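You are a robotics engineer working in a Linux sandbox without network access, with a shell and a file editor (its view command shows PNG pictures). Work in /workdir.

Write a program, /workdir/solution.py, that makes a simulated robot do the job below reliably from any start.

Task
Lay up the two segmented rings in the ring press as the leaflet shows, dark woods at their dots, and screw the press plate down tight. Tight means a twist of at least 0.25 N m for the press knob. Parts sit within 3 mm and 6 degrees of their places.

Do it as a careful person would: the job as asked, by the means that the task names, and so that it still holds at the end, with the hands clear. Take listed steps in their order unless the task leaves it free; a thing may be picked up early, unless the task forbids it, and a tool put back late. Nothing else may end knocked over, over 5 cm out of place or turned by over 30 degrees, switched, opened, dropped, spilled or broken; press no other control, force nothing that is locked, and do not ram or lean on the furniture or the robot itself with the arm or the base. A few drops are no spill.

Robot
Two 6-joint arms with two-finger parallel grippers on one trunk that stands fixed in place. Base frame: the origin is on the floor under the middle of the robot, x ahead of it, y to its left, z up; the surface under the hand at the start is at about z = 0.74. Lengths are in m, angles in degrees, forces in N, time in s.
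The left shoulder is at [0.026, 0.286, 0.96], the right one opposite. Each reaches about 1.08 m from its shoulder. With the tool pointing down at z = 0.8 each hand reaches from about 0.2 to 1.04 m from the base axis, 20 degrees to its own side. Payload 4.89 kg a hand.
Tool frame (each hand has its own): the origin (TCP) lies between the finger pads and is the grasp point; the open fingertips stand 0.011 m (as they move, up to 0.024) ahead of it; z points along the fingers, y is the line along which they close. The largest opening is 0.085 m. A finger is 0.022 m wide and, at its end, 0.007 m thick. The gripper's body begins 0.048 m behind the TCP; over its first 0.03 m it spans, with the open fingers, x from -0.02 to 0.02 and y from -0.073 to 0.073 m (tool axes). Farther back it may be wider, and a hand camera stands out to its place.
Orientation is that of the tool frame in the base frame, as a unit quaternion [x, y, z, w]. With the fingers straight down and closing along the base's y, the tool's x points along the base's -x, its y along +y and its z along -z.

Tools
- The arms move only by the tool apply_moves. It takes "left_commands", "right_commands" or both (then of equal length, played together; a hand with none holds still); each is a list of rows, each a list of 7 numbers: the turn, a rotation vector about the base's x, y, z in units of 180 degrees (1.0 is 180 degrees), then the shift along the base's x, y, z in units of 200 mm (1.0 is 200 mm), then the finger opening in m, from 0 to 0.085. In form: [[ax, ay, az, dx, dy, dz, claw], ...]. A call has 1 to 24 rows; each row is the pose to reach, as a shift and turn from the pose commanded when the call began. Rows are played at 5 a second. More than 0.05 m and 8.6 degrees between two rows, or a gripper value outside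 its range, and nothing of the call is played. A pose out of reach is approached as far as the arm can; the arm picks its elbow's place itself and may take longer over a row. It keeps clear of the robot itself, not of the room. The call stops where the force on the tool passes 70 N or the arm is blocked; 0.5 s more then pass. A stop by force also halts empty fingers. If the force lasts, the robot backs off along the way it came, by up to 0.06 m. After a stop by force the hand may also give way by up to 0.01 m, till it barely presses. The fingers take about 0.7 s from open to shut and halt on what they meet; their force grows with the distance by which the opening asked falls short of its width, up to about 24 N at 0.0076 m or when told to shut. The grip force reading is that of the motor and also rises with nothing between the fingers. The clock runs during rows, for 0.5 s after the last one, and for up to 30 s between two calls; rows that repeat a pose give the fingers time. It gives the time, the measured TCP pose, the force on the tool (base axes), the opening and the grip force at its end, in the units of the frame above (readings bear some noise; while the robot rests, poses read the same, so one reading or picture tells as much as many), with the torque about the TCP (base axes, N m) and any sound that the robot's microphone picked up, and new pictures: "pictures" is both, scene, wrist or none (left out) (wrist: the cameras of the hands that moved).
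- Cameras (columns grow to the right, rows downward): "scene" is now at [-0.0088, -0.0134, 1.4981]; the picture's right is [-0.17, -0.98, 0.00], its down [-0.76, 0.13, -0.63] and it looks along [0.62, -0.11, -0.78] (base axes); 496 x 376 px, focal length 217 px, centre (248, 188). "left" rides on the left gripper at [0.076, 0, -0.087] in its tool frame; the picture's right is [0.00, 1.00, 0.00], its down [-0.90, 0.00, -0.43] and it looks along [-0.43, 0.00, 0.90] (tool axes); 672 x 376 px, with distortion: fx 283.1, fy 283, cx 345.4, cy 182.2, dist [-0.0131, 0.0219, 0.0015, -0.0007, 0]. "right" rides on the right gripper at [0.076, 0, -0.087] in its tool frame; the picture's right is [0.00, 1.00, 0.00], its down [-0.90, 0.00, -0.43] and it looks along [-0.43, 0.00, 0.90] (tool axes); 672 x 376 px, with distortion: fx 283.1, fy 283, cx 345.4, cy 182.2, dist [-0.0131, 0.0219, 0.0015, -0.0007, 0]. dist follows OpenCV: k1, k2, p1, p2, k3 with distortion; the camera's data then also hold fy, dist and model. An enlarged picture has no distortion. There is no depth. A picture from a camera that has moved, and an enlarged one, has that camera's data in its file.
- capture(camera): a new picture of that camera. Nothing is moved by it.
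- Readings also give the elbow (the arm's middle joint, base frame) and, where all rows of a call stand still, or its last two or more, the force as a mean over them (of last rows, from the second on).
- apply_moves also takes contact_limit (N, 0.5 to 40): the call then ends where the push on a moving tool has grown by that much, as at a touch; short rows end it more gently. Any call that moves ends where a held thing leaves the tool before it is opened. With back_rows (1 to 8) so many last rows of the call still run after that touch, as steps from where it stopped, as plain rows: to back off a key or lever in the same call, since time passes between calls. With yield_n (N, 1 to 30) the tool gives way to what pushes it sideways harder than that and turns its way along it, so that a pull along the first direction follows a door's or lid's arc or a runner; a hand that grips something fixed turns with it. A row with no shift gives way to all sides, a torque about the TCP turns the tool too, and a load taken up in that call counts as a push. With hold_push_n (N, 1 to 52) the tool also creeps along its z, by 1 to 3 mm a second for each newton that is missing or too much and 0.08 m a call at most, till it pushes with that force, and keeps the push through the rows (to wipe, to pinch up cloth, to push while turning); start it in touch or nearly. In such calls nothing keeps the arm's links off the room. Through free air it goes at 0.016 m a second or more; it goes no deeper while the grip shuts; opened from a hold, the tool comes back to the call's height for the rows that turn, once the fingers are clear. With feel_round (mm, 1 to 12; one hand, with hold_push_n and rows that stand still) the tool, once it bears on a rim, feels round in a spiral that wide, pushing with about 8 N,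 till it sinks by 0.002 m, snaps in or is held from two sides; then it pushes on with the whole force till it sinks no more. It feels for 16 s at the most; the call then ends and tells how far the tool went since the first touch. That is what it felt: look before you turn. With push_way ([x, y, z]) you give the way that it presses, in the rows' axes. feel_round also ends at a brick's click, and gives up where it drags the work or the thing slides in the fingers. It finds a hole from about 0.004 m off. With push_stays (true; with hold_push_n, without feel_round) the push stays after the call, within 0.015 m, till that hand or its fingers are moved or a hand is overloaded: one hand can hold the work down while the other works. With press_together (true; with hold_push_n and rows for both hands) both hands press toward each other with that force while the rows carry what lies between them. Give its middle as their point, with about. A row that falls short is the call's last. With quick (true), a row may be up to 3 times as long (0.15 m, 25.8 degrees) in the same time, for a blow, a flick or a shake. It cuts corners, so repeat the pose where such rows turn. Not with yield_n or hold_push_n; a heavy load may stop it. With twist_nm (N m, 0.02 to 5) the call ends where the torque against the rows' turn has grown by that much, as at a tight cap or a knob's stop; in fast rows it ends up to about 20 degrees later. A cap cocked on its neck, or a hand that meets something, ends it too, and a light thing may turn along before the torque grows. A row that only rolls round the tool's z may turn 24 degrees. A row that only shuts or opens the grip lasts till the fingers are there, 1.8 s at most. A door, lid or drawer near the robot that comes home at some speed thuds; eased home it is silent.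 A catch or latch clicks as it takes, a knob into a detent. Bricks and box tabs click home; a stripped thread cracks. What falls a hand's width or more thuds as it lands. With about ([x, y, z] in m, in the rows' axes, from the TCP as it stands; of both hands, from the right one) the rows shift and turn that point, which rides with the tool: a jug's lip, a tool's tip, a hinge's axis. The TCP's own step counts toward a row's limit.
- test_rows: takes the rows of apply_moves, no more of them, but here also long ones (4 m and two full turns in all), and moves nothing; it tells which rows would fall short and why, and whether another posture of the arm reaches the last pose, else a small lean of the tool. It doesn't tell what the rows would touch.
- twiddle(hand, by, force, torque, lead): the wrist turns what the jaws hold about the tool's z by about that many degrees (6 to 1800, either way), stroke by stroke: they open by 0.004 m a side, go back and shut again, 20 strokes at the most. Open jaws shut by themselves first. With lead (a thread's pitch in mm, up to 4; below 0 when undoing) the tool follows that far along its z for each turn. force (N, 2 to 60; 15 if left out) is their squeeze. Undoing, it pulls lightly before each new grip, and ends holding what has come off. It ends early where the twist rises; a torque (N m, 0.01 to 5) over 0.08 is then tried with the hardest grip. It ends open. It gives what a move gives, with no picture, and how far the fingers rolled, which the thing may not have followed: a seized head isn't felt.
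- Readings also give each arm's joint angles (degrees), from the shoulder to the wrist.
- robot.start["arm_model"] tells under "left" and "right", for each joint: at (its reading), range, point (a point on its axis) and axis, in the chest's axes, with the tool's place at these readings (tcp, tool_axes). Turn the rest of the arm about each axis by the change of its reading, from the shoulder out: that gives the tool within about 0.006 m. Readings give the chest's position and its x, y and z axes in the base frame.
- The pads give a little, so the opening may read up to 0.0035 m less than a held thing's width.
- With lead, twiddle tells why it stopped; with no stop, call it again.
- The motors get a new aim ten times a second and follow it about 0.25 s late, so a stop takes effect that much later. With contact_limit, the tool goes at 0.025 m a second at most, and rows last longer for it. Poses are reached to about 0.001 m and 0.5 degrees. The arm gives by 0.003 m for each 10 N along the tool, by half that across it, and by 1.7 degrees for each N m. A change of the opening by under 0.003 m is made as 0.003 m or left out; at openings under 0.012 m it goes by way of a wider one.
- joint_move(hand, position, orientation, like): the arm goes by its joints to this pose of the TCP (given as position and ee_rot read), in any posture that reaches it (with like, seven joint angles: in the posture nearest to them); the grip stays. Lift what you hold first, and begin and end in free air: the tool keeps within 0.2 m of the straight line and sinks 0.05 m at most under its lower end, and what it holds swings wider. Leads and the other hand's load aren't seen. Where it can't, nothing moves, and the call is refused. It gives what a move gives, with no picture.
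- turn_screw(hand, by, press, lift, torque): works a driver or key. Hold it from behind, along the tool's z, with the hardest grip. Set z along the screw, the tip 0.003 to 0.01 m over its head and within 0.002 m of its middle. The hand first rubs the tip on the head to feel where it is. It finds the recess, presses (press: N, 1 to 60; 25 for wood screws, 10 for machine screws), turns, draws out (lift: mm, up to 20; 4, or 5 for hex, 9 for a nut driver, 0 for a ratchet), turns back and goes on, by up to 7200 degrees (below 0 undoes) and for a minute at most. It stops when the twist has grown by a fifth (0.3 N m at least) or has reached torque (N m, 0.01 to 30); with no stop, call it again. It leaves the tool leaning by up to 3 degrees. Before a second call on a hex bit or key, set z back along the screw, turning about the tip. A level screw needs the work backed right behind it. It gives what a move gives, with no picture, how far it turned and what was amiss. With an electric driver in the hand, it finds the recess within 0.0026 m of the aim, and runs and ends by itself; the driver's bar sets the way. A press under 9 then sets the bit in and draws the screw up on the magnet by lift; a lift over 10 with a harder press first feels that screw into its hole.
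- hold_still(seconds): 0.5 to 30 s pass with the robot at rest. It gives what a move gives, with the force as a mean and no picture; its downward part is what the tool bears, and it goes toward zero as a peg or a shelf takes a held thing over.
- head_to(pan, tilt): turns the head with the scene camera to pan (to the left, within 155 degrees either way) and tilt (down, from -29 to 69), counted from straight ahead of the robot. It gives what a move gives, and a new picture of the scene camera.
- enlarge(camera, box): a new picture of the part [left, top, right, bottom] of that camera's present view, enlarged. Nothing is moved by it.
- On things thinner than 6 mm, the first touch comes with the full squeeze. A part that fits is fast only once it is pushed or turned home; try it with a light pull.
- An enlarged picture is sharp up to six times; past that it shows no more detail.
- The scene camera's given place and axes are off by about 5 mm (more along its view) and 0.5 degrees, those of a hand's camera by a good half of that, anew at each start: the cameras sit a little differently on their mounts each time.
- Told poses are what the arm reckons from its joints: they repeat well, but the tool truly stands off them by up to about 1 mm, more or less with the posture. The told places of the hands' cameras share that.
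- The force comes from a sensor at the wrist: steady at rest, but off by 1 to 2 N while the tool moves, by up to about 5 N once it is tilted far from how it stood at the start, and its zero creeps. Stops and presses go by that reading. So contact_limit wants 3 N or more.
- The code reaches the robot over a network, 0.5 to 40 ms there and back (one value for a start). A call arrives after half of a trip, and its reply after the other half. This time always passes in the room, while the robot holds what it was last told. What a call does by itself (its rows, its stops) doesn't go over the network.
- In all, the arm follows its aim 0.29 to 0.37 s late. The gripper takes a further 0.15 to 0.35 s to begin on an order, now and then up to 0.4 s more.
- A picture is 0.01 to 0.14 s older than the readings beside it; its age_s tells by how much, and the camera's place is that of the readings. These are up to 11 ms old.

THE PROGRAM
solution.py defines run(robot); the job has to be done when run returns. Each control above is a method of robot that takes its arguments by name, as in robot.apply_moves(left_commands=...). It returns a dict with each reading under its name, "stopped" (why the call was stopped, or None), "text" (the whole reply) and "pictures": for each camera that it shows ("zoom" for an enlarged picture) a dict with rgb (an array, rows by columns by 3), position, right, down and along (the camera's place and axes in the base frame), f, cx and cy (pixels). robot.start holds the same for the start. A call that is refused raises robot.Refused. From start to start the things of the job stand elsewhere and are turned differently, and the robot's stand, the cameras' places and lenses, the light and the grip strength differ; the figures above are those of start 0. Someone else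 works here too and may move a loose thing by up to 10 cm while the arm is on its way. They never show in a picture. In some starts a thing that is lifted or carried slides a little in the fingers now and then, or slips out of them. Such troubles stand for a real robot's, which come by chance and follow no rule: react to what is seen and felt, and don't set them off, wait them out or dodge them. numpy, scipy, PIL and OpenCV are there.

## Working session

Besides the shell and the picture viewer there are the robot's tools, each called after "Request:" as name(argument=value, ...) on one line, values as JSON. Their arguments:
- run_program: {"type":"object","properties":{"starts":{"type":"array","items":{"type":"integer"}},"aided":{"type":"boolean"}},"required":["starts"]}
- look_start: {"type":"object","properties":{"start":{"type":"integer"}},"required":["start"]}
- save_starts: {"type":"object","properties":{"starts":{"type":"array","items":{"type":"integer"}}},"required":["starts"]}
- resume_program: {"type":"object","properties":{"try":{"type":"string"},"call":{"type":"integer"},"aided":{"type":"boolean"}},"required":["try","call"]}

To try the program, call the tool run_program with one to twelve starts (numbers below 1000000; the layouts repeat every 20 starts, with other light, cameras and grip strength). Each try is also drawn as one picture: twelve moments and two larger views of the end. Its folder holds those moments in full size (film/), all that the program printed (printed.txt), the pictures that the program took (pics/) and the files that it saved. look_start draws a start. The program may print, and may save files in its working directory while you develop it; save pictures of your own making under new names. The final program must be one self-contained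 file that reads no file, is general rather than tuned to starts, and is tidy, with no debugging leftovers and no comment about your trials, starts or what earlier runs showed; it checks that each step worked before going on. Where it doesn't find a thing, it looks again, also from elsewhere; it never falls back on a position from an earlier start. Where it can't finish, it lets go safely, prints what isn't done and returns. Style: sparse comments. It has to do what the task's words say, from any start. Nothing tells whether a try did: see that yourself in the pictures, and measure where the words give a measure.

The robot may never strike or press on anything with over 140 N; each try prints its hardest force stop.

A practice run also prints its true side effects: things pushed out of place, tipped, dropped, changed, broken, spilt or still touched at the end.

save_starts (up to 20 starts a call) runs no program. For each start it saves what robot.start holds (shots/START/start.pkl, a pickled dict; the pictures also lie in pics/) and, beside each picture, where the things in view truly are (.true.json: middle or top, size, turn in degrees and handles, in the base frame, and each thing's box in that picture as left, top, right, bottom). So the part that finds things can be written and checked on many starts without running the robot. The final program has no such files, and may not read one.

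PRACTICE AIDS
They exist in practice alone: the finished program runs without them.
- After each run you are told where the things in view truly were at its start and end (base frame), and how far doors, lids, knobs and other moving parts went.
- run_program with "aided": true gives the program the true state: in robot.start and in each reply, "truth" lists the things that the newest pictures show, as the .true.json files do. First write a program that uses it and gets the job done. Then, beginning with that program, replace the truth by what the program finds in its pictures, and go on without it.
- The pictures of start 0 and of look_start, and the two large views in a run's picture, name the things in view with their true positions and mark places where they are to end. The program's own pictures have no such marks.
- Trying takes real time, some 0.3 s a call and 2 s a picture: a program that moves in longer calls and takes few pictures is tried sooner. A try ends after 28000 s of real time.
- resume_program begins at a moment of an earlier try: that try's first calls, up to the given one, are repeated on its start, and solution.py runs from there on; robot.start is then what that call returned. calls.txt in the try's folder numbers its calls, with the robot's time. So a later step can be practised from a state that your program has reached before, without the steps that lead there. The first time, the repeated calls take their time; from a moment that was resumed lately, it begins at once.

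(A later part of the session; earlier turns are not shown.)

```bash
cd /workdir && ls && wc -l src/*.py dev/*.py && cat mk.sh && cat src/10_head.py src/20_arm.py
```

```text
core.py
dev
mk.sh
pics
runs
shots
solution.py
src
start0
   81 src/10_head.py
  196 src/20_arm.py
  214 src/30_shot.py
  204 src/40_parts.py
  146 src/50_bench.py
  180 src/60_plan.py
  310 src/70_job.py
   45 dev/base.py
   32 dev/base2.py
   31 dev/col.py
   23 dev/col2.py
   65 dev/geo.py
   29 dev/hooks.py
   25 dev/lay.py
   20 dev/m1.py
   36 dev/m2.py
   57 dev/m3.py
   11 dev/m4.py
    8 dev/mont.py
   22 dev/t_bare.py
   14 dev/t_cal.py
   31 dev/t_chart.py
   27 dev/t_det.py
   43 dev/t_plan.py
   33 dev/t_survey.py
   58 dev/wrap.py
   19 dev/x_knob.py
 1960 total
#!/bin/bash
cd /workdir; cat src/*.py > core.py; cat core.py dev/wrap.py dev/hooks.py "$@" > solution.py; python -c "import ast;ast.parse(open('solution.py').read())"
"""Lay up two segmented rings in the ring press and screw the press plate down."""
import itertools
from dataclasses import dataclass, field
from functools import cached_property, lru_cache

import cv2
import numpy as np
from scipy.optimize import least_squares, linear_sum_assignment
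from scipy.spatial import ConvexHull
from scipy.spatial.transform import Rotation as Rot

UP = np.array([0.0, 0.0, 1.0])
TABLE_GUESS = 0.74

# Sizes of the press and the parts, in m.
BASE_HALF, BASE_H = 0.100, 0.018
FENCE_IN, FENCE_TOP_IN, FENCE_OUT, FENCE_H = 0.063, 0.0644, 0.070, 0.006
DOT_R, BROWN_DOT_AT, PURPLE_DOT_AT = 0.007, 0.0833, 0.0883
ROD_R, ROD_H, PITCH_MM = 0.004, 0.087, 1.25
SEG_W, SEG_H = 0.026, 0.020
SEG_LENGTH = {"walnut": 0.051, "maple": 0.051, "purpleheart": 0.056, "cherry": 0.056}
PLATE_R, PLATE_H, HUB_R, HUB_TOP = 0.070, 0.012, 0.018, 0.030
WASHER_R, WASHER_H, BORE_R = 0.014, 0.008, 0.0044
KNOB_R, KNOB_LOBE, KNOB_ACROSS, KNOB_NECK, KNOB_H = 0.021, 0.0018, 0.0415, 0.0155, 0.0265
HEIGHT = {**dict.fromkeys(SEG_LENGTH, SEG_H), "plate": HUB_TOP, "washer": WASHER_H, "knob": KNOB_H}

# wood: (ring, angle of its first place from a brown dot, radius of a segment's middle)
LAYUP = {
    "walnut": (0, 0.0, 0.0493),
    "maple": (0, 45.0, 0.0493),
    "purpleheart": (1, 22.5, 0.0555),
    "cherry": (1, 67.5, 0.0555),
}


class Setback(Exception):
    """A step did not work, but may be tried again."""


class Trouble(Exception):
    """The job cannot go on."""


def rot_z(degrees):
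    c, s = np.cos(np.radians(degrees)), np.sin(np.radians(degrees))
    return np.array([[c, -s, 0], [s, c, 0], [0, 0, 1]])


def rot_y(degrees):
    c, s = np.cos(np.radians(degrees)), np.sin(np.radians(degrees))
    return np.array([[c, 0, s], [0, 1, 0], [-s, 0, c]])


def heading(degrees):
    return rot_z(degrees)[:, 0]


def bearing(v):
    return np.degrees(np.arctan2(v[1], v[0]))


def wrap(degrees, period=360.0):
    return (degrees + period / 2) % period - period / 2


def flat_distance(a, b):
    return np.hypot(a[0] - b[0], a[1] - b[1])


def ring_of(radius, count, start=0.0):
    a = np.radians(start) + np.arange(count) * 2 * np.pi / count
    return np.c_[radius * np.cos(a), radius * np.sin(a), np.zeros(count)]


def box(x, y, z):
    return np.array(list(itertools.product(x, y, z)))



def prism(outline, low, high):
    return np.vstack([outline + low * UP, outline + high * UP])

# ---------------------------------------------------------------- hands

LENS = np.array([0.076, 0.0, -0.087])
LENS_TILT = 25.6
WIDE = 0.085
BALL = np.vstack([ring_of(1, 16), ring_of(0.87, 12) - 0.5 * UP, ring_of(0.5, 8) - 0.87 * UP, [-UP]])


@dataclass(frozen=True)
class Pose:
    """A TCP pose. A positive lean lifts the camera's side of the hand; yaw counts whole turns."""
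    at: np.ndarray
    yaw: float = 0.0
    lean: float = 0.0

    @cached_property
    def axes(self):
        return rot_z(self.yaw) @ rot_y(180 + self.lean)

    @property
    def angles(self):
        return self.yaw, self.lean

    def moved(self, shift=0.0, yaw=0.0, lean=0.0):
        return Pose(self.at + shift, self.yaw + yaw, self.lean + lean)

    def level(self, z):
        return self.moved((z - self.at[2]) * UP)

    def toward(self, other, share):
        return self.moved(share * (other.at - self.at), share * (other.yaw - self.yaw),
                          share * (other.lean - self.lean))

    def steps_to(self, other, stride, turn=8.0):
        count = max(np.linalg.norm(other.at - self.at) / stride,
                    np.hypot(other.yaw - self.yaw, other.lean - self.lean) / turn)
        count = int(np.ceil(count - 1e-6))
        return [self.toward(other, (i + 1) / count) for i in range(count)]


def pose_with(point, target, yaw, lean):
    """The pose that brings a point of the tool frame to the target."""
    return Pose(target - Pose(target, yaw, lean).axes @ point, yaw, lean)


def tip_reach(opening):
    return np.sqrt(0.0575 ** 2 - (opening / 2 - 0.0055) ** 2) - 0.0329


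def finger_solids(opening):
    """Convex pieces of both fingers and the palm, as corners in the tool frame."""
    h, tip = opening / 2, tip_reach(opening)
    one = [
        box((-0.011, 0.011), (h, h + 0.0075), (tip - 0.038, tip)),
        box((-0.0075, 0.0075), (h, h + 0.0135), (tip - 0.040, tip - 0.006)),
        box((-0.0145, 0.0145), (h + 0.001, h + 0.033), (tip - 0.058, tip - 0.040)),
        np.vstack([box((-0.0135, 0.0135), (h + 0.019, h + 0.033), [tip - 0.052]),
                   box((-0.0135, 0.0135), (0.045, 0.071), [-0.085])]),
        np.vstack([box((-0.0195, 0.0195), (h + 0.001, h + 0.016), [tip - 0.046]),
                   box((-0.0195, 0.0195), (0.005, 0.021), [-0.080])]),
    ]
    palm = np.vstack([box((-0.014, 0.014), (-0.020, 0.020), [-0.050]),
                      box((-0.014, 0.014), (-0.044, 0.044), [-0.085])])
    return one + [solid * [1, -1, 1] for solid in one] + [palm]


WRIST_SOLIDS = [
    prism(ring_of(0.043, 8), -0.200, -0.090),
    box((0.064, 0.103), (-0.030, 0.030), (-0.116, -0.077)),
    box((-0.057, -0.033), (-0.015, 0.015), (-0.117, -0.074)),
]


def edge_points(solids, spacing):
    """Points along all lines between the corners of each solid."""
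    points = [np.linspace(a, b, 2 + int(np.linalg.norm(a - b) / spacing))
              for solid in solids for a, b in itertools.combinations(solid, 2)]
    points = np.vstack(points)
    return points[np.unique(np.round(points / spacing * 2), axis=0, return_index=True)[1]]


@lru_cache(maxsize=None)
def hand_points(opening):
    return np.vstack([edge_points(finger_solids(opening), 0.005), edge_points(WRIST_SOLIDS, 0.015)])


class Arm:
    UPPER_AND_FORE, WRIST_ASIDE, WRIST_AHEAD, WRIST_TO_TCP = 0.817, 0.127, 0.100, 0.242

    def __init__(self, robot, side):
        start = robot.start
        self.robot, self.side = robot, side
        self.sign = 1 if side == "left" else -1
        self.shoulder = np.add(start["chest position"], start["arm_model"][side]["point"][0])
        self.home = Pose(np.array([0.42, 0.45 * self.sign, 1.10]))
        self.mount = np.zeros(6)
        self.grip = WIDE
        self.read(start)
        self.aim_at, self.aim_axes = self.at, self.axes
        self.pose = self.measured()

    def read(self, reply):
        self.reply = reply
        self.at = np.array(reply[self.side + "_position"])
        self.axes = Rot.from_quat(reply[self.side + "_ee_rot"]).as_matrix()
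        self.opening = reply[self.side + "_opening"]
        self.force = np.array(reply[self.side + "_force"])
        self.joints = reply[self.side + "_joint angles"]

    def measured(self):
        near = self.sign * (self.joints[6] - self.joints[0])
        yaw = near + wrap(bearing(self.axes[:, 1]) - 90 - near)
        along = rot_z(-yaw) @ self.axes[:, 2]
        return Pose(self.at, yaw, np.degrees(np.arctan2(-along[0], -along[2])))

    def wrist(self, pose):
        """The wrist's three corners from the hand back, and the bearing of the arm."""
        along = pose.axes[:, 2]
        first = pose.at - self.WRIST_TO_TCP * along
        out = max(flat_distance(first, self.shoulder), 0.2)
        swing = bearing(first - self.shoulder) + self.sign * np.degrees(np.arcsin(self.WRIST_ASIDE / out))
        aside = heading(swing + 90)
        ahead = np.array([-along[2] * aside[1], along[2] * aside[0], along[0] * aside[1] - along[1] * aside[0]])
        second = first - self.WRIST_AHEAD * ahead / np.linalg.norm(ahead)
        return first, second, second + self.sign * self.WRIST_ASIDE * aside, swing

    def slack(self, pose):
        """How well the pose lies within the arm's reach and its wrist's range; below 0 it does not."""
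        first, second, third, swing = self.wrist(pose)
        span = np.linalg.norm(third - self.shoulder)
        roll = -bearing((first - second) @ pose.axes * [-1, 1, 1])
        roll = pose.yaw - swing + wrap(roll - pose.yaw + swing)
        return min(self.UPPER_AND_FORE - 0.008 - span, span - 0.22, (171 - abs(roll)) * 0.003,
                   self.sign * pose.at[1] + 0.25)

    def unwound(self, pose):
        """The same pose with the whole turns that suit the wrist."""
        swing = self.wrist(pose)[3]
        return Pose(pose.at, swing + wrap(pose.yaw - swing), pose.lean)

    def body(self, pose, opening):
        """Points on the hand and the wrist's housings."""
        first, second, third, _ = self.wrist(pose)
        knuckles = np.array([pose.at - 0.19 * pose.axes[:, 2], first, first + 0.2 * (first - second),
                             second, (second + third) / 2, third])
        return np.vstack([hand_points(round(opening, 3)) @ pose.axes.T + pose.at,
                          (knuckles[:, None] + 0.056 * BALL).reshape(-1, 3)])

    def go(self, *poses, grip=None, stride=0.04, settle=0, **options):
        """Play a path through the poses. Returns whether it ran to its end."""
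        if grip is not None:
            self.grip = grip
        path = []
        for start, end in zip((self.pose,) + poses, poses):
            path += start.steps_to(end, stride)
        path = path or [self.pose]
        path += path[-1:] * settle
        for first in range(0, len(path), 20):
            if not self.play(path[first:first + 20], options):
                return False
        return True

    def play(self, path, options):
        rows = [[*Rot.from_matrix(pose.axes @ self.aim_axes.T).as_rotvec() / np.pi,
                 *(pose.at - self.aim_at) / 0.2, self.grip] for pose in path]
        commands = {self.side + "_commands": np.array(rows).tolist()}
        self.read(self.robot.apply_moves(**commands, **options))
        end = path[-1]
        miss = Rot.from_matrix(self.axes @ end.axes.T)
        arrived = np.linalg.norm(self.at - end.at) < 0.004 and np.degrees(miss.magnitude()) < 2
        if self.reply["stopped"] or not arrived:
            self.resync()
            return False
        # The commanded pose is not reported, so its estimate is drawn gently to the readings.
        self.pose = end
        self.aim_at = end.at + 0.2 * (self.at - end.at)
        self.aim_axes = Rot.from_rotvec(0.2 * miss.as_rotvec()).as_matrix() @ end.axes
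        return True

    def resync(self):
        self.aim_at, self.aim_axes, self.pose = self.at, self.axes, self.measured()

    def shot(self, zoom=None):
        """A picture of the hand's camera, or of the box zoom in it."""
        if zoom is None:
            reply = self.robot.capture(camera=self.side)
        else:
            reply = self.robot.enlarge(camera=self.side, box=zoom)
        return self.framed(reply["pictures"]["zoom" if zoom else self.side])

    def framed(self, picture):
        shot = Shot(picture, self.mount)
        shot.cover([self.at + solid @ self.axes.T for solid in finger_solids(self.opening)], 0.002)
        return shot
```

```bash
cd /workdir && cat src/30_shot.py src/40_parts.py
```

```text
# ---------------------------------------------------------------- pictures

class Shot:
    """A picture with its camera; mount is the camera's error on its bracket (shift, turn)."""

    def __init__(self, picture, mount=np.zeros(6)):
        self.rgb = cv2.GaussianBlur(np.asarray(picture["rgb"], np.float32), (0, 0), 0.8)
        self.size = np.array(self.rgb.shape[1::-1])
        self.focal = np.array([picture["f"], picture.get("fy", picture["f"])])
        self.centre = np.array([picture["cx"], picture["cy"]]) - 0.5
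        self.distortion = picture.get("dist")
        self.told_at = np.array(picture["position"])
        self.told_axes = Rot.from_matrix(np.c_[picture["right"], picture["down"], picture["along"]]).as_matrix()
        self.covered = np.zeros(self.rgb.shape[:2], np.uint8)
        self.remount(mount)

    def remount(self, mount):
        self.at = self.told_at + self.told_axes @ mount[:3]
        self.axes = self.told_axes @ Rot.from_rotvec(mount[3:]).as_matrix()

    def project(self, points):
        local = (points - self.at) @ self.axes
        xy = np.clip(local[..., :2] / np.maximum(local[..., 2:], 0.01), -4, 4)
        if self.distortion is not None:
            k1, k2, p1, p2, k3 = self.distortion
            x, y = xy[..., 0], xy[..., 1]
            r = np.minimum(x * x + y * y, 2.5)
            gain = 1 + r * (k1 + r * (k2 + r * k3))
            xy = np.stack([x * gain + 2 * p1 * x * y + p2 * (r + 2 * x * x),
                           y * gain + 2 * p2 * x * y + p1 * (r + 2 * y * y)], -1)
        return xy * self.focal + self.centre

    def on_level(self, uv, z):
        """About where a pixel's ray meets the level z; the lens's distortion is left out."""
        ray = self.axes @ np.append((uv - self.centre) / self.focal, 1)
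        return self.at + ray * (z - self.at[2]) / min(ray[2], -0.05)

    def pixels_per_metre(self, point):
        return self.focal[0] / max((point - self.at) @ self.axes[:, 2], 0.02)

    def stencil(self, solids, margin=0.0):
        mask = np.zeros_like(self.covered)
        for solid in solids:
            hull = cv2.convexHull(np.round(self.project(solid) * 8).astype(np.int32))
            cv2.fillConvexPoly(mask, hull, 1, shift=3)
            if margin:
                width = int(2 * margin * self.pixels_per_metre(solid.mean(0))) + 1
                cv2.polylines(mask, [hull], True, 1, width, shift=3)
        return mask

    def cover(self, solids, margin):
        self.covered |= self.stencil(solids, margin)

    def sample(self, image, uv):
        flat = uv.reshape(-1, uv.shape[-2], 2).astype(np.float32)
        values = cv2.remap(image, flat[..., 0], flat[..., 1], cv2.INTER_LINEAR, borderMode=cv2.BORDER_REPLICATE)
        return values.reshape(uv.shape[:-1] + image.shape[2:])

    def sees(self, uv, mask=None):
        inside = ((uv > 2) & (uv < self.size - 3)).all(-1)
        covered = self.covered if mask is None else self.covered | mask
        return inside & (self.sample(covered, uv) == 0)

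    def tones(self, table_points):
        """Redness, yellowness and lightness of each pixel, counted from those of the grey table."""
        log = np.log(self.rgb + 4)
        tones = np.dstack([log[..., 0] - log[..., 1], log[..., 1] - log[..., 2], log.mean(2)])
        uv = self.project(table_points)
        seen = self.sample(tones, uv)[self.sees(uv)]
        grey = np.array([0.01, 0.03, np.median(tones[..., 2])])
        for spread in (0.16, 0.10, 0.06):
            near = seen[np.linalg.norm(seen[:, :2] - grey[:2], axis=1) < spread]
            if len(near) > 10:
                grey = np.median(near, 0)
        return tones - grey.astype(np.float32)

    def nearest_edges(self, uv, normals, reach):
        """Offsets along the normals to the clearest edges within reach pixels, and their contrast."""
        along = np.arange(-reach - 1.5, reach + 1.51, 0.5)
        profile = self.sample(np.sqrt(self.rgb), uv[:, None] + normals[:, None] * along[:, None])
        contrast = np.linalg.norm(profile[:, 4:] - profile[:, :-4], axis=2)
        along = along[2:-2]
        middle = contrast[:, 1:-1]
        peaks = (middle >= contrast[:, :-2]) & (middle >= contrast[:, 2:])
        best = (peaks * np.sqrt(middle) * np.exp(-(along[1:-1] / reach) ** 2)).argmax(1)
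        rows = np.arange(len(uv))
        before, top, after = (contrast[rows, best + k] for k in range(3))
        fine = np.clip(0.5 * (before - after) / (before - 2 * top + after - 1e-6), -1, 1)
        return along[best + 1] + 0.5 * fine, top * peaks[rows, best]


def table_grid(middle, half_x, half_y, z, cell):
    x, y = np.meshgrid(np.arange(-half_x, half_x, cell), np.arange(-half_y, half_y, cell), indexing="ij")
    return np.dstack([x + middle[0], y + middle[1], np.full_like(x, z)])


def circle_edges(middle, radius, count=20):
    """Edges are arrays of points, each with a second point a little way along the edge."""
    return np.stack([ring_of(radius, count), ring_of(radius, count, 1.0)], 1) + middle


def line_edges(a, b, count=8):
    shares = np.linspace(0.1, 0.9, count)[:, None, None] + np.array([[0.0], [0.01]])
    return a + shares * (b - a)


def fit_edges(views, start, spread, reaches):
    """Fit parameters so that model edges fall on picture edges.

    views: (shot, mask, edges) each, with edges(parameters) giving the model's edges for that shot.
    spread: how far each parameter may be expected from its start. reaches: search widths in pixels.
    Returns the parameters and, for each view, which edge points were seen and which were met.
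    """
    start, spread = np.array(start, float), np.array(spread, float)
    x = start.copy()
    for reach in reaches:
        slopes, gaps, weights, report = [], [], [], []
        for shot, mask, edges in views:
            trials = [shot.project(edges(x + nudge)[:, 0]) for nudge in np.diag(spread * 1e-2)]
            ends = shot.project(edges(x))
            uv, tangents = ends[:, 0], ends[:, 1] - ends[:, 0]
            normals = tangents[:, ::-1] * [1, -1] / (np.linalg.norm(tangents, axis=1, keepdims=True) + 1e-9)
            gap, contrast = shot.nearest_edges(uv, normals, reach)
            seen = shot.sees(uv, mask)
            slopes.append(np.array([((t - uv) * normals).sum(1) * 1e2 for t in trials]).T)
            gaps.append(gap)
            weights.append(seen * np.clip((contrast - 0.12) / 0.6, 0, 1))
            report.append((seen, seen & (contrast > 0.2) & (np.abs(gap) < 1.0)))
        slope, gap, weight = np.vstack(slopes), np.concatenate(gaps), np.concatenate(weights)
        step = np.zeros(len(x))
        for softness in (0.6, 0.3, 0.15, 0.15):
            w = weight / (1 + ((gap - slope @ step) / max(0.4, softness * reach)) ** 2)
            step = np.linalg.solve(slope.T @ (slope * w[:, None]) + np.eye(len(x)),
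                                   slope.T @ (w * gap) - (x - start) / spread)
        x += step * spread
    return x, report


# ---------------------------------------------------------------- the press

def octagon(apothem, yaw):
    return ring_of(apothem / np.cos(np.pi / 8), 8, yaw + 22.5)


def press_edges(x):
    """Edges of the dots and the fence; x is the middle of the base's top and the angle of a brown dot."""
    middle, yaw = x[:3], x[3]
    dots = np.vstack([ring_of(BROWN_DOT_AT, 4, yaw), ring_of(PURPLE_DOT_AT, 4, yaw + 22.5)]) + middle
    edges = [circle_edges(dot, DOT_R, 16) for dot in dots]
    for apothem in (FENCE_OUT, FENCE_TOP_IN):
        corners = octagon(apothem, yaw) + middle + FENCE_H * UP
        edges += [line_edges(corners[i - 1], corners[i], 6) for i in range(8)]
    return np.vstack(edges)


def spot_press(shot):
    """The best match of the empty press in a picture: its score and pose."""
    cell, z = 0.0025, TABLE_GUESS + BASE_H
    grid = table_grid((0.68, 0.0), 0.45, 0.55, z, cell)
    uv = shot.project(grid)
    tones = shot.sample(shot.tones(grid[::6, ::6]), uv) * shot.sees(uv)[..., None]
    wood = (np.clip(tones[..., 1], -0.2, 0.35) * (tones[..., 2] > -0.35)).astype(np.float32)
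    patch = table_grid((0, 0), 0.115, 0.115, 0.0, cell)
    best = (-1.0, None)
    for yaw in range(-45, 45, 3):
        local = patch @ rot_z(yaw)
        model = (np.abs(local).max(2) < BASE_HALF).astype(np.float32)
        apothem = (local @ ring_of(1, 8).T).max(2)
        model[(apothem > FENCE_IN) & (apothem < FENCE_OUT)] = 0.3
        for dot in np.vstack([ring_of(BROWN_DOT_AT, 4), ring_of(PURPLE_DOT_AT, 4, 22.5)]):
            model[np.linalg.norm(local - dot, axis=2) < DOT_R] = -0.3
        match = cv2.matchTemplate(wood, model, cv2.TM_CCOEFF_NORMED)
        match *= cv2.matchTemplate(wood, model, cv2.TM_CCOEFF) > 0.1 * model.var() * model.size
        i, j = np.unravel_index(match.argmax(), match.shape)
        if match[i, j] > best[0]:
            best = (match[i, j], np.append(grid[i, j] - patch[0, 0], yaw))
    return best


def fit_press(shot, guess, spread, reaches, mask=None):
    """The press's pose as this picture shows it, and the share of its visible edges that were met."""
    pose, [(seen, met)] = fit_edges([(shot, mask, press_edges)], guess, spread, reaches)
    return pose, met.sum() / max(seen.sum(), 40)


def calibrate(close, far):
    """The press's pose and the camera's mounting error, from pictures at different turns and places of the hand."""
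    sightings = []
    for shot in close:
        pose, score = fit_press(shot, spot_press(shot)[1], [0.01, 0.01, 0.005, 3], (10, 7, 5, 4, 3, 2, 2))
        if score > 0.7:
            sightings.append((shot, pose, shot.project(press_edges(pose)[::8, 0])))
    if len(sightings) < 3:
        return None, None, 0.0

    def edges_for(shot):
        def edges(x):
            shot.remount(x[4:])
            return press_edges(x[:4])
        return edges

    def misfit(x):
        gaps = [shot.project(edges_for(shot)(x)[::8, 0]) - uv for shot, _, uv in sightings]
        return np.append(gaps, x[4:] / spread[4:])

    spread = np.array([0.01, 0.01, 0.003, 3] + [0.003] * 3 + [0.005] * 3)
    x = least_squares(misfit, np.append(sightings[0][1], np.zeros(6)), x_scale=spread, loss="soft_l1").x
    for shots in (close, close + far):
        x, report = fit_edges([(shot, None, edges_for(shot)) for shot in shots], x, spread, (4, 3, 2, 2))
    for shot in close + far:
        shot.remount(x[4:])
    seen, met = (sum(entry[k].sum() for entry in report[:len(close)]) for k in (0, 1))
    return x[:4], x[4:], met / max(seen, 200)

# ---------------------------------------------------------------- the parts

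# Tones of lit, shaded and glossy faces, as Shot.tones counts them.
PALETTE = [
    ("table", 0, 0, 0.2), ("table", 0, 0, -0.2), ("table", 0.01, 0.01, -0.6), ("table", 0.02, 0.02, -1.1),
    ("walnut", 0.25, 0.21, -0.36), ("walnut", 0.19, 0.12, -0.86), ("walnut", 0.17, 0.13, -0.05),
    ("maple", 0.09, 0.22, 0.52), ("maple", 0.11, 0.21, -0.15),
    ("purpleheart", 0.50, -0.31, -0.22), ("purpleheart", 0.34, -0.21, -0.78), ("purpleheart", 0.28, -0.17, 0.0),
    ("cherry", 0.53, 0.40, -0.12), ("cherry", 0.46, 0.29, -0.63), ("cherry", 0.38, 0.27, 0.1),
    ("knob", 0.95, 0.11, -0.45), ("knob", 0.62, 0.06, -0.4),
    ("washer", 0.03, 0.07, 0.55),
    ("plate", 0.17, 0.34, 0.1), ("plate", 0.18, 0.32, -0.4),
]
KINDS = list(dict.fromkeys(entry[0] for entry in PALETTE))
SURE = 0.67


def name_pixels(tones):
    """The index in KINDS of what each pixel looks most like."""
    tones = cv2.GaussianBlur(tones, (0, 0), 0.8)
    distances = [(((tones - np.float32(entry[1:])) / np.float32([0.06, 0.06, 0.25])) ** 2).sum(2)
                 for entry in PALETTE]
    return np.array([KINDS.index(entry[0]) for entry in PALETTE], np.uint8)[np.argmin(distances, 0)]


def trapezoid(wood):
    """A segment's outline; its x points to the long side."""
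    long, half = SEG_LENGTH[wood] / 2, SEG_W / 2
    short = long - SEG_W * np.tan(np.pi / 8)
    return np.array([[half, -long, 0], [half, long, 0], [-half, short, 0], [-half, -short, 0]])


def star_edges(z):
    a = np.arange(0, 2 * np.pi, np.pi / 24)[:, None] + [0, 0.01]
    r = KNOB_R + KNOB_LOBE * np.cos(6 * a)
    return np.dstack([r * np.cos(a), r * np.sin(a), np.full_like(a, z)])


@dataclass(eq=False)
class Part:
    """A loose part; at is the middle of its underside."""
    kind: str
    at: np.ndarray
    axes: np.ndarray = field(default_factory=lambda: np.eye(3))
    score: float = 0.0

    @property
    def yaw(self):
        return bearing(self.axes[:, 0])

    @property
    def tilt(self):
        return np.degrees(np.arccos(np.clip(self.axes[2, 2], -1, 1)))

    @property
    def middle(self):
        return self.to_base(HEIGHT[self.kind] / 2 * UP)

    def to_base(self, points):
        return points @ self.axes.T + self.at

    def moved(self, shift):
        return Part(self.kind, self.at + shift, self.axes, self.score)

    def within(self, hand):
        """The part as counted in the hand's frame."""
        return Part(self.kind, (self.at - hand.at) @ hand.axes, hand.axes.T @ self.axes, self.score)

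    def held_by(self, hand):
        """A part that is counted in the hand's frame, in the base frame."""
        return Part(self.kind, hand.at + hand.axes @ self.at, hand.axes @ self.axes, self.score)

    def solids(self):
        if self.kind == "plate":
            own = [prism(ring_of(PLATE_R, 24), 0, PLATE_H), prism(ring_of(HUB_R, 12), PLATE_H, HUB_TOP)]
        elif self.kind == "washer":
            own = [prism(ring_of(WASHER_R, 16), 0, WASHER_H)]
        elif self.kind == "knob":
            own = [prism(ring_of(KNOB_R + KNOB_LOBE / 2, 12), KNOB_NECK, KNOB_H),
                   prism(ring_of(0.011, 12), 0, KNOB_NECK)]
        else:
            own = [prism(trapezoid(self.kind), 0, SEG_H)]
        return [self.to_base(solid) for solid in own]

    @cached_property
    def obstacles(self):
        return [Solid(corners, 0.0) for corners in self.solids()]

    def edges(self, eye):
        """The part's edges that show from the eye, in its own frame."""
        eye = (eye - self.at) @ self.axes

        def near_side(edges):
            outward = np.cross(edges[:, 1] - edges[:, 0], UP)
            sight = eye - edges[:, 0]
            return edges[(outward * sight).sum(1) > 0.1 * np.linalg.norm(outward, axis=1) * np.linalg.norm(sight, axis=1)]

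        if self.kind == "plate":
            return np.vstack([circle_edges(PLATE_H * UP, PLATE_R, 60), near_side(circle_edges(0 * UP, PLATE_R, 60)),
                              circle_edges(HUB_TOP * UP, HUB_R, 30), circle_edges(HUB_TOP * UP, BORE_R, 10)])
        if self.kind == "washer":
            top = (WASHER_H - 0.0007) * UP
            return np.vstack([circle_edges(top, WASHER_R, 36), circle_edges(top, BORE_R, 12),
                              near_side(circle_edges(0.0008 * UP, WASHER_R, 36))])
        if self.kind == "knob":
            return np.vstack([star_edges(KNOB_H), near_side(star_edges(KNOB_NECK))])
        corners = prism(trapezoid(self.kind), 0, SEG_H)
        faces = [(3, 2, 1, 0), (4, 5, 6, 7)] + [(i, (i + 1) % 4, (i + 1) % 4 + 4, i + 4) for i in range(4)]
        pairs = set()
        for face in faces:
            a, b, c = corners[list(face[:3])]
            outward = np.cross(b - a, c - b)
            if outward @ (eye - a) > 0.06 * np.linalg.norm(outward) * np.linalg.norm(eye - a):
                pairs |= {tuple(sorted((face[i - 1], face[i]))) for i in range(4)}
        return np.vstack([line_edges(corners[i], corners[j], 4 if j - i == 4 else 10) for i, j in sorted(pairs)])

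    def shifted(self, x):
        """The part moved by x[:3] and turned about its middle by the rotation vector x[3:], in degrees."""
        turn = Rot.from_rotvec(x[3:], degrees=True).as_matrix()
        return Part(self.kind, self.middle + x[:3] + turn @ (self.at - self.middle), turn @ self.axes, self.score)


def fit_part(shot, guess, freedoms, reaches, mask=None):
    """Fit a part to a picture. Each row of freedoms is a likely change of its pose, as Part.shifted takes it."""
    freedoms = np.array(freedoms, float)
    part, x = guess, np.zeros(len(freedoms))
    for stage in (reaches[:-2], reaches[-2:]):
        if stage:
            edges = part.edges(shot.at)
            view = (shot, mask, lambda v: guess.shifted(v @ freedoms).to_base(edges))
            x, [(seen, met)] = fit_edges([view], x, np.ones(len(x)), stage)
            part = guess.shifted(x @ freedoms)
    part.score = met.sum() / max(seen.sum(), 0.5 * len(seen))
    return part


def sliding(shift, turn):
    """The freedoms of a part that lies flat."""
    return np.diag([shift, shift, 0, 0, 0, turn])[[0, 1, 5]]


def outline_match(shot, names, kind, around, floor, ignore):
    """The pose near a point at which a part's silhouette best fills the pixels of its kind, and how well."""
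    cell = 0.003 if kind == "plate" else 0.001 if kind == "washer" else 0.0015
    half = 32 * cell
    top = floor + HEIGHT[kind]
    grid = table_grid(around, half + 20 * cell, half + 20 * cell, top, cell)
    uv = shot.project(grid)
    alike = shot.sample((names == KINDS.index(kind)).astype(np.float32), uv)
    votes = ((2 * alike - 1) * shot.sees(uv, ignore)).astype(np.float32)
    best = (-1.0, None)
    for yaw in range(0, 360, 10) if kind in LAYUP else [0]:
        part = Part(kind, np.append(around[:2], floor), rot_z(yaw))
        model = np.zeros((64, 64), np.uint8)
        for solid in part.solids():
            cast = shot.at + (solid - shot.at) * ((top - shot.at[2]) / (solid[:, 2:] - shot.at[2]))
            corners = ((cast[:, :2] - around[:2] + half) / cell)[:, ::-1]
            cv2.fillConvexPoly(model, cv2.convexHull(np.round(corners * 8).astype(np.int32)), 1, shift=3)
        halo = cv2.dilate(model, np.ones((7, 7), np.uint8)) - model
        weights = (0.6 * model / model.sum() - 0.4 * halo / halo.sum()).astype(np.float32)
        match = cv2.matchTemplate(votes, weights, cv2.TM_CCORR)
        i, j = np.unravel_index(match.argmax(), match.shape)
        if match[i, j] > best[0]:
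            best = (match[i, j], Part(kind, np.append(grid[i + 32, j + 32, :2], floor), rot_z(yaw)))
    return best


def find_parts(shot, names, kind, floor, ignore):
    """All parts of a kind that lie flat on the level floor and show well enough in the picture."""
    mask = ((names == KINDS.index(kind)) & (shot.covered == 0) & (ignore == 0)).astype(np.uint8)
    mask = cv2.morphologyEx(mask, cv2.MORPH_OPEN, np.ones((3, 3), np.uint8))
    area = {"plate": 0.015, "washer": 0.00055, "knob": 0.0014}.get(kind, 0.0011)
    found = []
    for _ in range(12):
        count, blobs, stats, centres = cv2.connectedComponentsWithStats(mask)
        spots = [shot.on_level(centre, floor + HEIGHT[kind]) for centre in centres[1:]]
        sizes = [stats[i + 1, cv2.CC_STAT_AREA] / shot.pixels_per_metre(spot) ** 2 / area for i, spot in enumerate(spots)]
        fitting = [i for i, size in enumerate(sizes) if 0.3 < size < (7 if kind in LAYUP else 3)]
        if not fitting:
            break
        i = max(fitting, key=sizes.__getitem__)
        match, part = outline_match(shot, names, kind, spots[i], floor, ignore | shot.stencil(
            [solid for other in found for solid in other.solids()]))
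        if match > 0.55:
            part = settle_on_edges(shot, part, 0.004, ignore)
        if match > 0.55 and part.score > 0.45:
            part.score = (part.score + match) / 2
            found.append(part)
            mask &= 1 - shot.stencil(part.solids(), 0.003)
        else:
            mask[blobs == i + 1] = 0
    return found


def settle_on_edges(shot, guess, doubt, mask=None):
    """Refine the pose of a part that lies flat and may be off by about doubt."""
    reach = max(3.0, doubt * shot.pixels_per_metre(guess.at))
    reaches = (reach, 0.7 * reach, max(2.5, 0.4 * reach), 2, 2)
    turns = (0, 20, 40) if guess.kind == "knob" else (0,)
    fits = [fit_part(shot, guess.shifted(np.array([0, 0, 0, 0, 0, turn])), sliding(doubt, 8), reaches, mask)
            for turn in turns]
    return max(fits, key=lambda part: part.score)
```

```bash
cd /workdir && cat src/50_bench.py src/60_plan.py
```

```text
# ---------------------------------------------------------------- the bench

ROOMY = 0.010
WORK_RADIUS = 0.52
UPRIGHT_H, BOARD_H, BOARD_SLOPE = 0.095, 0.29, 2.1


class Solid:
    """A convex obstacle and the berth that it is to be given."""

    def __init__(self, corners, berth):
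        self.corners = corners
        self.planes = np.unique(ConvexHull(corners).equations.round(6), axis=0) - [0, 0, 0, berth]
        self.low, self.high = corners.min(0) - ROOMY - berth, corners.max(0) + ROOMY + berth

    def gap(self, points):
        near = points[((points > self.low) & (points < self.high)).all(1)]
        return (near @ self.planes[:, :3].T + self.planes[:, 3]).max(1).min(initial=ROOMY)


def bare_pixels(shot, tones):
    """The wide, even, grey stretches of a picture."""
    tones = cv2.GaussianBlur(tones, (0, 0), 1.5)
    slope = np.hypot(*np.gradient(tones[..., 2]))
    even = (np.hypot(tones[..., 0], tones[..., 1]) < 0.07) & (slope < 0.025) & (shot.covered == 0)
    even = cv2.morphologyEx(even.astype(np.uint8), cv2.MORPH_OPEN, np.ones((5, 5), np.uint8))
    _, regions, stats, _ = cv2.connectedComponentsWithStats(even, connectivity=4)
    return even * (stats[:, cv2.CC_STAT_AREA] > 0.045 * even.size)[regions]


class Bench:
    """What is known of the press, the parts and everything else on the table."""
    CELL = 0.005

    def __init__(self, press):
        self.press, self.centre, self.table = press, press[:3], press[2] - BASE_H
        square = box((-BASE_HALF, BASE_HALF), (-BASE_HALF, BASE_HALF), (-BASE_H, 0))
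        inner, outer = octagon(FENCE_IN, press[3]), octagon(FENCE_OUT, press[3])
        self.base = Solid(square @ rot_z(press[3]).T + self.centre, 0.001)
        self.rod = Solid(prism(ring_of(ROD_R, 8), 0, ROD_H) + self.centre, 0.003)
        self.fence = [Solid(prism(np.vstack([inner[[i - 1, i]], outer[[i - 1, i]]]), 0, FENCE_H) + self.centre, 0.0)
                      for i in range(8)]
        self.places = [Part(wood, self.centre + radius * heading(angle) + ring * SEG_H * UP, rot_z(angle))
                       for wood, (ring, first, radius) in LAYUP.items()
                       for angle in press[3] + first + np.arange(0, 360, 90)]
        for kind, height in (("plate", 0), ("washer", HUB_TOP), ("knob", HUB_TOP + WASHER_H)):
            self.places.append(Part(kind, self.centre + (2 * SEG_H + height) * UP))
        self.laid = {}
        self.loose = []
        self.grid = table_grid(self.centre, 0.55, 0.70, self.table, self.CELL)
        self.bare, self.strange, self.pale = (np.zeros(self.grid.shape[:2], bool) for _ in range(3))
        self.clutter = np.zeros(self.grid.shape[:2], np.float32)
        self.on_table = np.ones(self.grid.shape[:2], bool)

    def open_places(self):
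        """The empty places of the first step that is not finished."""
        empty = [place for place in self.places if place not in self.laid]
        return [place for place in empty if place.kind == empty[0].kind]

    def parts(self):
        return self.loose + list(self.laid.values())

    def cells(self, points):
        index = np.round((points[..., :2] - self.grid[0, 0, :2]) / self.CELL).astype(int)
        return tuple(np.moveaxis(np.clip(index, 0, np.subtract(self.bare.shape, 1)), -1, 0))

    def room(self, points, but=None):
        """The least gap between the points and anything on the table, ROOMY at most."""
        heights = self.clutter[self.cells(points)]
        gap = (points[:, 2] - self.table - heights)[heights > 0].min(initial=ROOMY)
        solids = [self.base, self.rod] + self.fence
        solids += [solid for part in self.parts() if part is not but for solid in part.obstacles]
        points = points[points[:, 2] < self.rod.high[2]]
        if len(points):
            low, high = points.min(0), points.max(0)
            lows, highs = np.array([(solid.low, solid.high) for solid in solids]).swapaxes(0, 1)
            for i in np.flatnonzero(((lows < high) & (highs > low)).all(1)):
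                gap = min(gap, solids[i].gap(points))
        return gap

    def tones(self, shot):
        return shot.tones(self.grid[40:-40:3, 60:-60:3])

    def outline(self, shot, parts, margin):
        """The pixels that the press and these parts take up."""
        solids = [self.base.corners, self.rod.corners] + [solid for part in parts for solid in part.solids()]
        return shot.stencil(solids, margin)

    def observe(self, shot):
        """Bring the list of loose parts up to date. Returns those that this picture shows well."""
        names = name_pixels(self.tones(shot))
        press = self.outline(shot, self.laid.values(), 0.002)
        kinds = dict.fromkeys(place.kind for place in self.places if place not in self.laid)
        found = [part for kind in kinds for part in find_parts(shot, names, kind, self.table, press)
                 if self.could_lie(part)]
        clear = [part for part in found if part.score > SURE]
        for old in list(self.loose):
            uv = shot.project(old.to_base(ring_of(0.009, 12) + HEIGHT[old.kind] * UP))
            vanished = shot.sees(uv, press).all() and (shot.sample(names, np.round(uv)) == 0).mean() > 0.8
            if vanished or any(flat_distance(old.at, part.at) < 0.022 for part in clear):
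                self.loose.remove(old)
        self.loose += clear
        self.loose += [part for part in found if all(flat_distance(old.at, part.at) > 0.03 for old in self.loose)]
        return clear

    def could_lie(self, part):
        cell = self.cells(part.at)
        return flat_distance(part.at, self.centre) < WORK_RADIUS and self.on_table[cell] and not self.clutter[cell]

    def chart(self, shots):
        """Map what else stands on the table: pale boards that lean back, and upright things."""
        for shot in shots:
            tones, uv = self.tones(shot), shot.project(self.grid)
            known = self.outline(shot, [part for part in self.parts() if part.score > SURE], 0.008)
            self.bare |= shot.sees(uv) & (shot.sample(bare_pixels(shot, tones), uv) > 0)
            seen, tone = shot.sees(uv, known), shot.sample(tones, uv)
            self.strange |= seen & (np.linalg.norm(tone * [1, 1, 0.2], axis=2) > 0.07)
            self.pale |= seen & (np.linalg.norm(tone[..., :2], axis=2) < 0.2) & (tone[..., 2] > -0.3)
        self.on_table = np.maximum.accumulate(self.bare, 0) & (self.bare.sum(0) * self.CELL > 0.15)
        footprints = np.zeros(self.bare.shape, np.uint8)
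        for corners in [self.base.corners] + [solid for part in self.loose if part.score > SURE for solid in part.solids()]:
            cv2.fillConvexPoly(footprints, cv2.convexHull(np.int32(self.cells(corners)[::-1]).T.copy()), 1)
        other = self.strange & ~self.bare & self.on_table & (cv2.dilate(footprints, np.ones((5, 5))) == 0)
        other = cv2.morphologyEx(other.astype(np.uint8), cv2.MORPH_OPEN, np.ones((5, 5), np.uint8))
        _, blobs, stats, _ = cv2.connectedComponentsWithStats(other)
        other = other * (stats[:, cv2.CC_STAT_AREA] * self.CELL ** 2 > 0.004)[blobs] > 0
        board = cv2.blur(np.float32(other & self.pale), (19, 19)) > 0.35 * cv2.blur(np.float32(other), (19, 19))
        heights = np.zeros_like(self.clutter)
        for i in range(1, len(heights)):
            before = heights[i - 1]
            rising = np.where(board[i], np.minimum(before + BOARD_SLOPE * self.CELL, BOARD_H), np.maximum(before, UPRIGHT_H))
            heights[i] = np.where(other[i], rising, before * ~self.bare[i] * (before > UPRIGHT_H + 0.005))
        self.clutter = cv2.dilate(heights, np.ones((3, 3)))
        self.loose = [part for part in self.loose if self.could_lie(part)]

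    def free_spots(self, near):
        """Spots in front of the press with room all round, the nearest first."""
        edge_distance = cv2.distanceTransform(np.uint8(self.on_table & (self.clutter == 0)), cv2.DIST_L2, 3) * self.CELL
        spots = self.grid[::4, ::4][edge_distance[::4, ::4] > 0.10]
        offset = spots - self.centre
        spots = spots[(np.abs(offset[:, :2]).max(1) > BASE_HALF + 0.08) & (offset[:, 0] < 0) & (spots[:, 0] > 0.40)]
        for part in self.loose:
            spots = spots[np.linalg.norm((spots - part.at)[:, :2], axis=1) > (0.14 if part.kind == "plate" else 0.085)]
        return sorted(spots, key=lambda spot: flat_distance(spot, near) + 2 * abs(spot[1]))


# ---------------------------------------------------------------- planning

LOOK_RISE = 0.032
OVER_FENCE = FENCE_H + 0.0015
SLIDE_IN = 0.0035
LET_GO = 0.006
WIND_BACK = 140


@dataclass
class Grasp:
    """A way to hold a part: width is what lies between the pads, and a higher cost is a poorer way."""
    pose: Pose
    width: float
    cost: float


@dataclass
class Plan:
    arm: Arm
    part: Part
    grasp: Grasp
    opening: float
    target: Part
    cost: float


def grasps(part):
    def grasp(width, turn, lean, low, cost, ahead=0.0, offset=(0, 0, 0)):
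        yaw = part.yaw + turn
        tips = part.to_base(np.array(offset)) + ahead * heading(yaw)
        tips[2] = part.at[2] + low + 0.011 * np.sin(np.radians(abs(lean)))
        return Grasp(pose_with(tip_reach(width) * UP, tips, yaw, lean), width, cost)

    if part.kind not in LAYUP:
        width, low, step = {"plate": (2 * HUB_R, PLATE_H + 0.002, 30), "washer": (2 * WASHER_R, 0.0018, 30),
                            "knob": (KNOB_ACROSS, 0.007, 60)}[part.kind]
        return [grasp(width, turn, lean, low, abs(lean) / 6)
                for turn in range(0, 360, step) for lean in (0, -10, 10, -20, 20)]
    across = [grasp(SEG_W, turn, lean, 0.0085, cost + extra, ahead)
              for turn in (90, -90)
              for lean, cost in ((30, 0), (37, 0.2), (44, 1.5), (20, 1.5), (0, 4))
              for ahead, extra in ((-0.004, 0), (-0.001, 0.2), (-0.008, 2), (0.005, 2))]
    by_the_ends = [grasp(SEG_LENGTH[part.kind], turn, lean, 0.004, 8 + lean / 25, offset=(0.009, 0, 0))
                   for turn in (0, 180) for lean in (0, 25)]
    return across + by_the_ends


def carried(pose, part, target):
    """Where a hand that holds the part at this pose has to go to set it level on the target."""
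    normal = rot_z(-pose.yaw) @ part.axes[:, 2]
    tilt = np.degrees(np.arctan2(normal[0], normal[2]))
    return pose_with((part.at - pose.at) @ pose.axes, target.at,
                     pose.yaw + wrap(target.yaw - part.yaw), pose.lean - tilt)


def way_in(place):
    """Shifts from a segment's seat on the way there: walnut from within the fence, light woods as wedges."""
    outward = place.axes[:, 0] * {"walnut": -0.0015, "purpleheart": 0.0}.get(place.kind, SLIDE_IN)
    low = (OVER_FENCE if place.kind == "maple" else 0.003) * UP
    return [outward + LOOK_RISE * UP, outward + low, low]


class Planner:
    def __init__(self, bench, arms):
        self.bench, self.arms = bench, arms
        self.tried = []

    def ease(self, arm, poses, opening, part, ample):
        """The cost of these poses for their want of reach and room; infinite if they cannot be taken."""
        slack = min(arm.slack(pose) for pose in poses)
        if slack < 0:
            return np.inf
        room = min(self.bench.room(arm.body(pose, opening), but=part) for pose in poses)
        return np.inf if room < 0.0003 else 4 * max(0, 1 - slack / 0.04) ** 2 + 3 * max(0, 1 - room / ample)

    def taking(self, arm, part, grasp):
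        """The cost of a grasp and the opening to come down with."""
        pose = arm.unwound(grasp.pose)
        poses = [pose, pose.moved(0.012 * UP), pose.moved(LOOK_RISE * UP)]
        best = (np.inf, None)
        for spare, cost in ((0.014, 0), (0.010, 0.7), (0.006, 2)):
            if cost < best[0]:
                cost += self.ease(arm, poses, grasp.width + spare, part, 0.004)
                best = min(best, (cost, grasp.width + spare), key=lambda pair: pair[0])
        repeats = sum(arm is other and flat_distance(part.at, at) < 0.01 and abs(wrap(pose.yaw - yaw)) < 25
                      for other, at, yaw in self.tried)
        return best[0] + grasp.cost + 5 * repeats, best[1]

    def setting(self, arm, part, grasp, target):
        seat = arm.unwound(carried(grasp.pose, part, target))
        if part.kind == "knob" and target.at[2] > self.bench.centre[2] and abs(seat.lean) > 1:
            return np.inf
        return (self.ease(arm, [seat], grasp.width, part, 0.001) / 2
                + self.ease(arm, [seat, seat.moved(0.05 * UP)], grasp.width + LET_GO, part, 0.002) / 2)

    def options(self, part, targets, busy):
        """For each target, the best plan that takes the part there, or None."""
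        best = [None] * len(targets)
        for grasp, arm in itertools.product(sorted(grasps(part), key=lambda grasp: grasp.cost), self.arms):
            if all(plan and plan.cost < grasp.cost + 1.5 for plan in best):
                break
            cost, opening = self.taking(arm, part, grasp)
            cost += (arm is not busy) * 0.8 + 6 * max(0, -arm.sign * part.at[1])
            for i, target in enumerate(targets):
                if cost < (best[i].cost if best[i] else np.inf):
                    if part.kind not in LAYUP:
                        target = self.facing(arm, part, grasp, target)
                    total = cost + self.setting(arm, part, grasp, target)
                    if total < (best[i].cost if best[i] else np.inf):
                        taken = Grasp(arm.unwound(grasp.pose), grasp.width, grasp.cost)
                        best[i] = Plan(arm, part, taken, opening, target, total)
        return best

    @staticmethod
    def facing(arm, part, grasp, target):
        """A round part's target, turned to suit the wrist, which is wound back for the knob."""
        yaw = arm.wrist(Pose(target.at))[3] + WIND_BACK * (part.kind == "knob")
        return Part(part.kind, target.at, rot_z(part.yaw + yaw - grasp.pose.yaw))

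    def direct(self, parts, places, busy):
        """The best plan that fills one of the places and leaves good plans for the others."""
        plans = [self.options(part, places, busy) for part in parts]
        costs = np.array([[plan.cost if plan else 100.0 for plan in row] for row in plans])
        chosen = [plans[i][j] for i, j in zip(*linear_sum_assignment(costs)) if plans[i][j]]
        return min(chosen, key=lambda plan: plan.cost, default=None)

    def relay(self, parts, busy):
        """A plan that moves one of the parts, or else a neighbour in its way, to a free spot."""
        neighbours = [other for other in self.bench.loose if other not in parts
                      and any(flat_distance(other.at, part.at) < 0.075 for part in parts)]
        for part in parts + neighbours:
            for spot in self.bench.free_spots(part.at)[:40:10]:
                targets = [Part(part.kind, spot, rot_z(yaw)) for yaw in (45, 135, 225, 315)]
                plans = [plan for plan in self.options(part, targets, busy) if plan]
                if plans:
                    return min(plans, key=lambda plan: plan.cost)
        return None

    def route(self, arm, start, goal, opening, held):
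        """Poses that lead to the goal clear of everything, low and round the press where that can be."""
        load = np.empty((0, 3)) if held is None else edge_points(held.solids(), 0.01)

        def room(pose):
            return self.bench.room(np.vstack([arm.body(pose, opening), pose.at + load @ pose.axes.T]))

        needed = min(0.007, room(start), room(goal)) - 0.001
        slack = min(0.0, arm.slack(start), arm.slack(goal)) - 0.001
        for _, way in sorted(self.ways(arm, start, goal, held is not None), key=lambda pair: pair[0]):
            path = [pose for a, b in zip([start] + way, way) for pose in a.steps_to(b, 0.015)]
            if all(arm.slack(pose) > slack for pose in path) and all(room(pose) > needed for pose in path):
                return way
        raise Setback("there is no clear way")

    def ways(self, arm, start, goal, laden):
        """Ways to the goal with their costs: at several heights, by several detours, turning early or late."""
        centre = self.bench.centre
        detours = [[], [np.array([0.5, (start.at[1] + goal.at[1]) / 2])]]
        detours += [[centre + 0.17 * heading(bearing(goal.at - centre) + sense * 45 * k) for k in range(count, -1, -1)]
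                    for count in range(5) for sense in (1, -1)[:1 + bool(count)]]
        lowest = min(start.at[2], goal.at[2])
        levels = [lowest] + [z for z in self.bench.table + np.array([0.10, 0.15, 0.20, 0.33]) if z > lowest]
        for z, detour in itertools.product(levels, detours):
            first, last = (pose.level(z) if z > pose.at[2] and arm.slack(pose.level(z)) > 0 else pose
                           for pose in (start, goal))
            points = np.array([first.at] + [np.append(point[:2], z) for point in detour] + [last.at])
            lengths = np.cumsum(np.linalg.norm(np.diff(points, axis=0, prepend=points[:1]), axis=1))
            samples = np.vstack([np.linspace(a, b, 1 + int(np.linalg.norm(a - b) / 0.01))
                                 for a, b in zip(points, points[1:])])
            over_press = 0.01 * (np.linalg.norm((samples - centre)[:, :2], axis=1) < 0.12).sum()
            cost = lengths[-1] + (z - lowest) * (10 if laden else 1) + 4 * over_press * laden
            evenly = [Pose(point, *start.toward(goal, share).angles)
                      for point, share in zip(points, lengths / max(lengths[-1], 1e-9))]
            yield cost, evenly + [last, goal]
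            yield cost + 0.5, [first] + [Pose(pose.at, pose.yaw) for pose in evenly] + [last, goal]
            for k in range(len(points)):
                yield cost + 0.3, ([Pose(point, *start.angles) for point in points[:k + 1]]
                                   + [Pose(point, *goal.angles) for point in points[k:]] + [goal])
```

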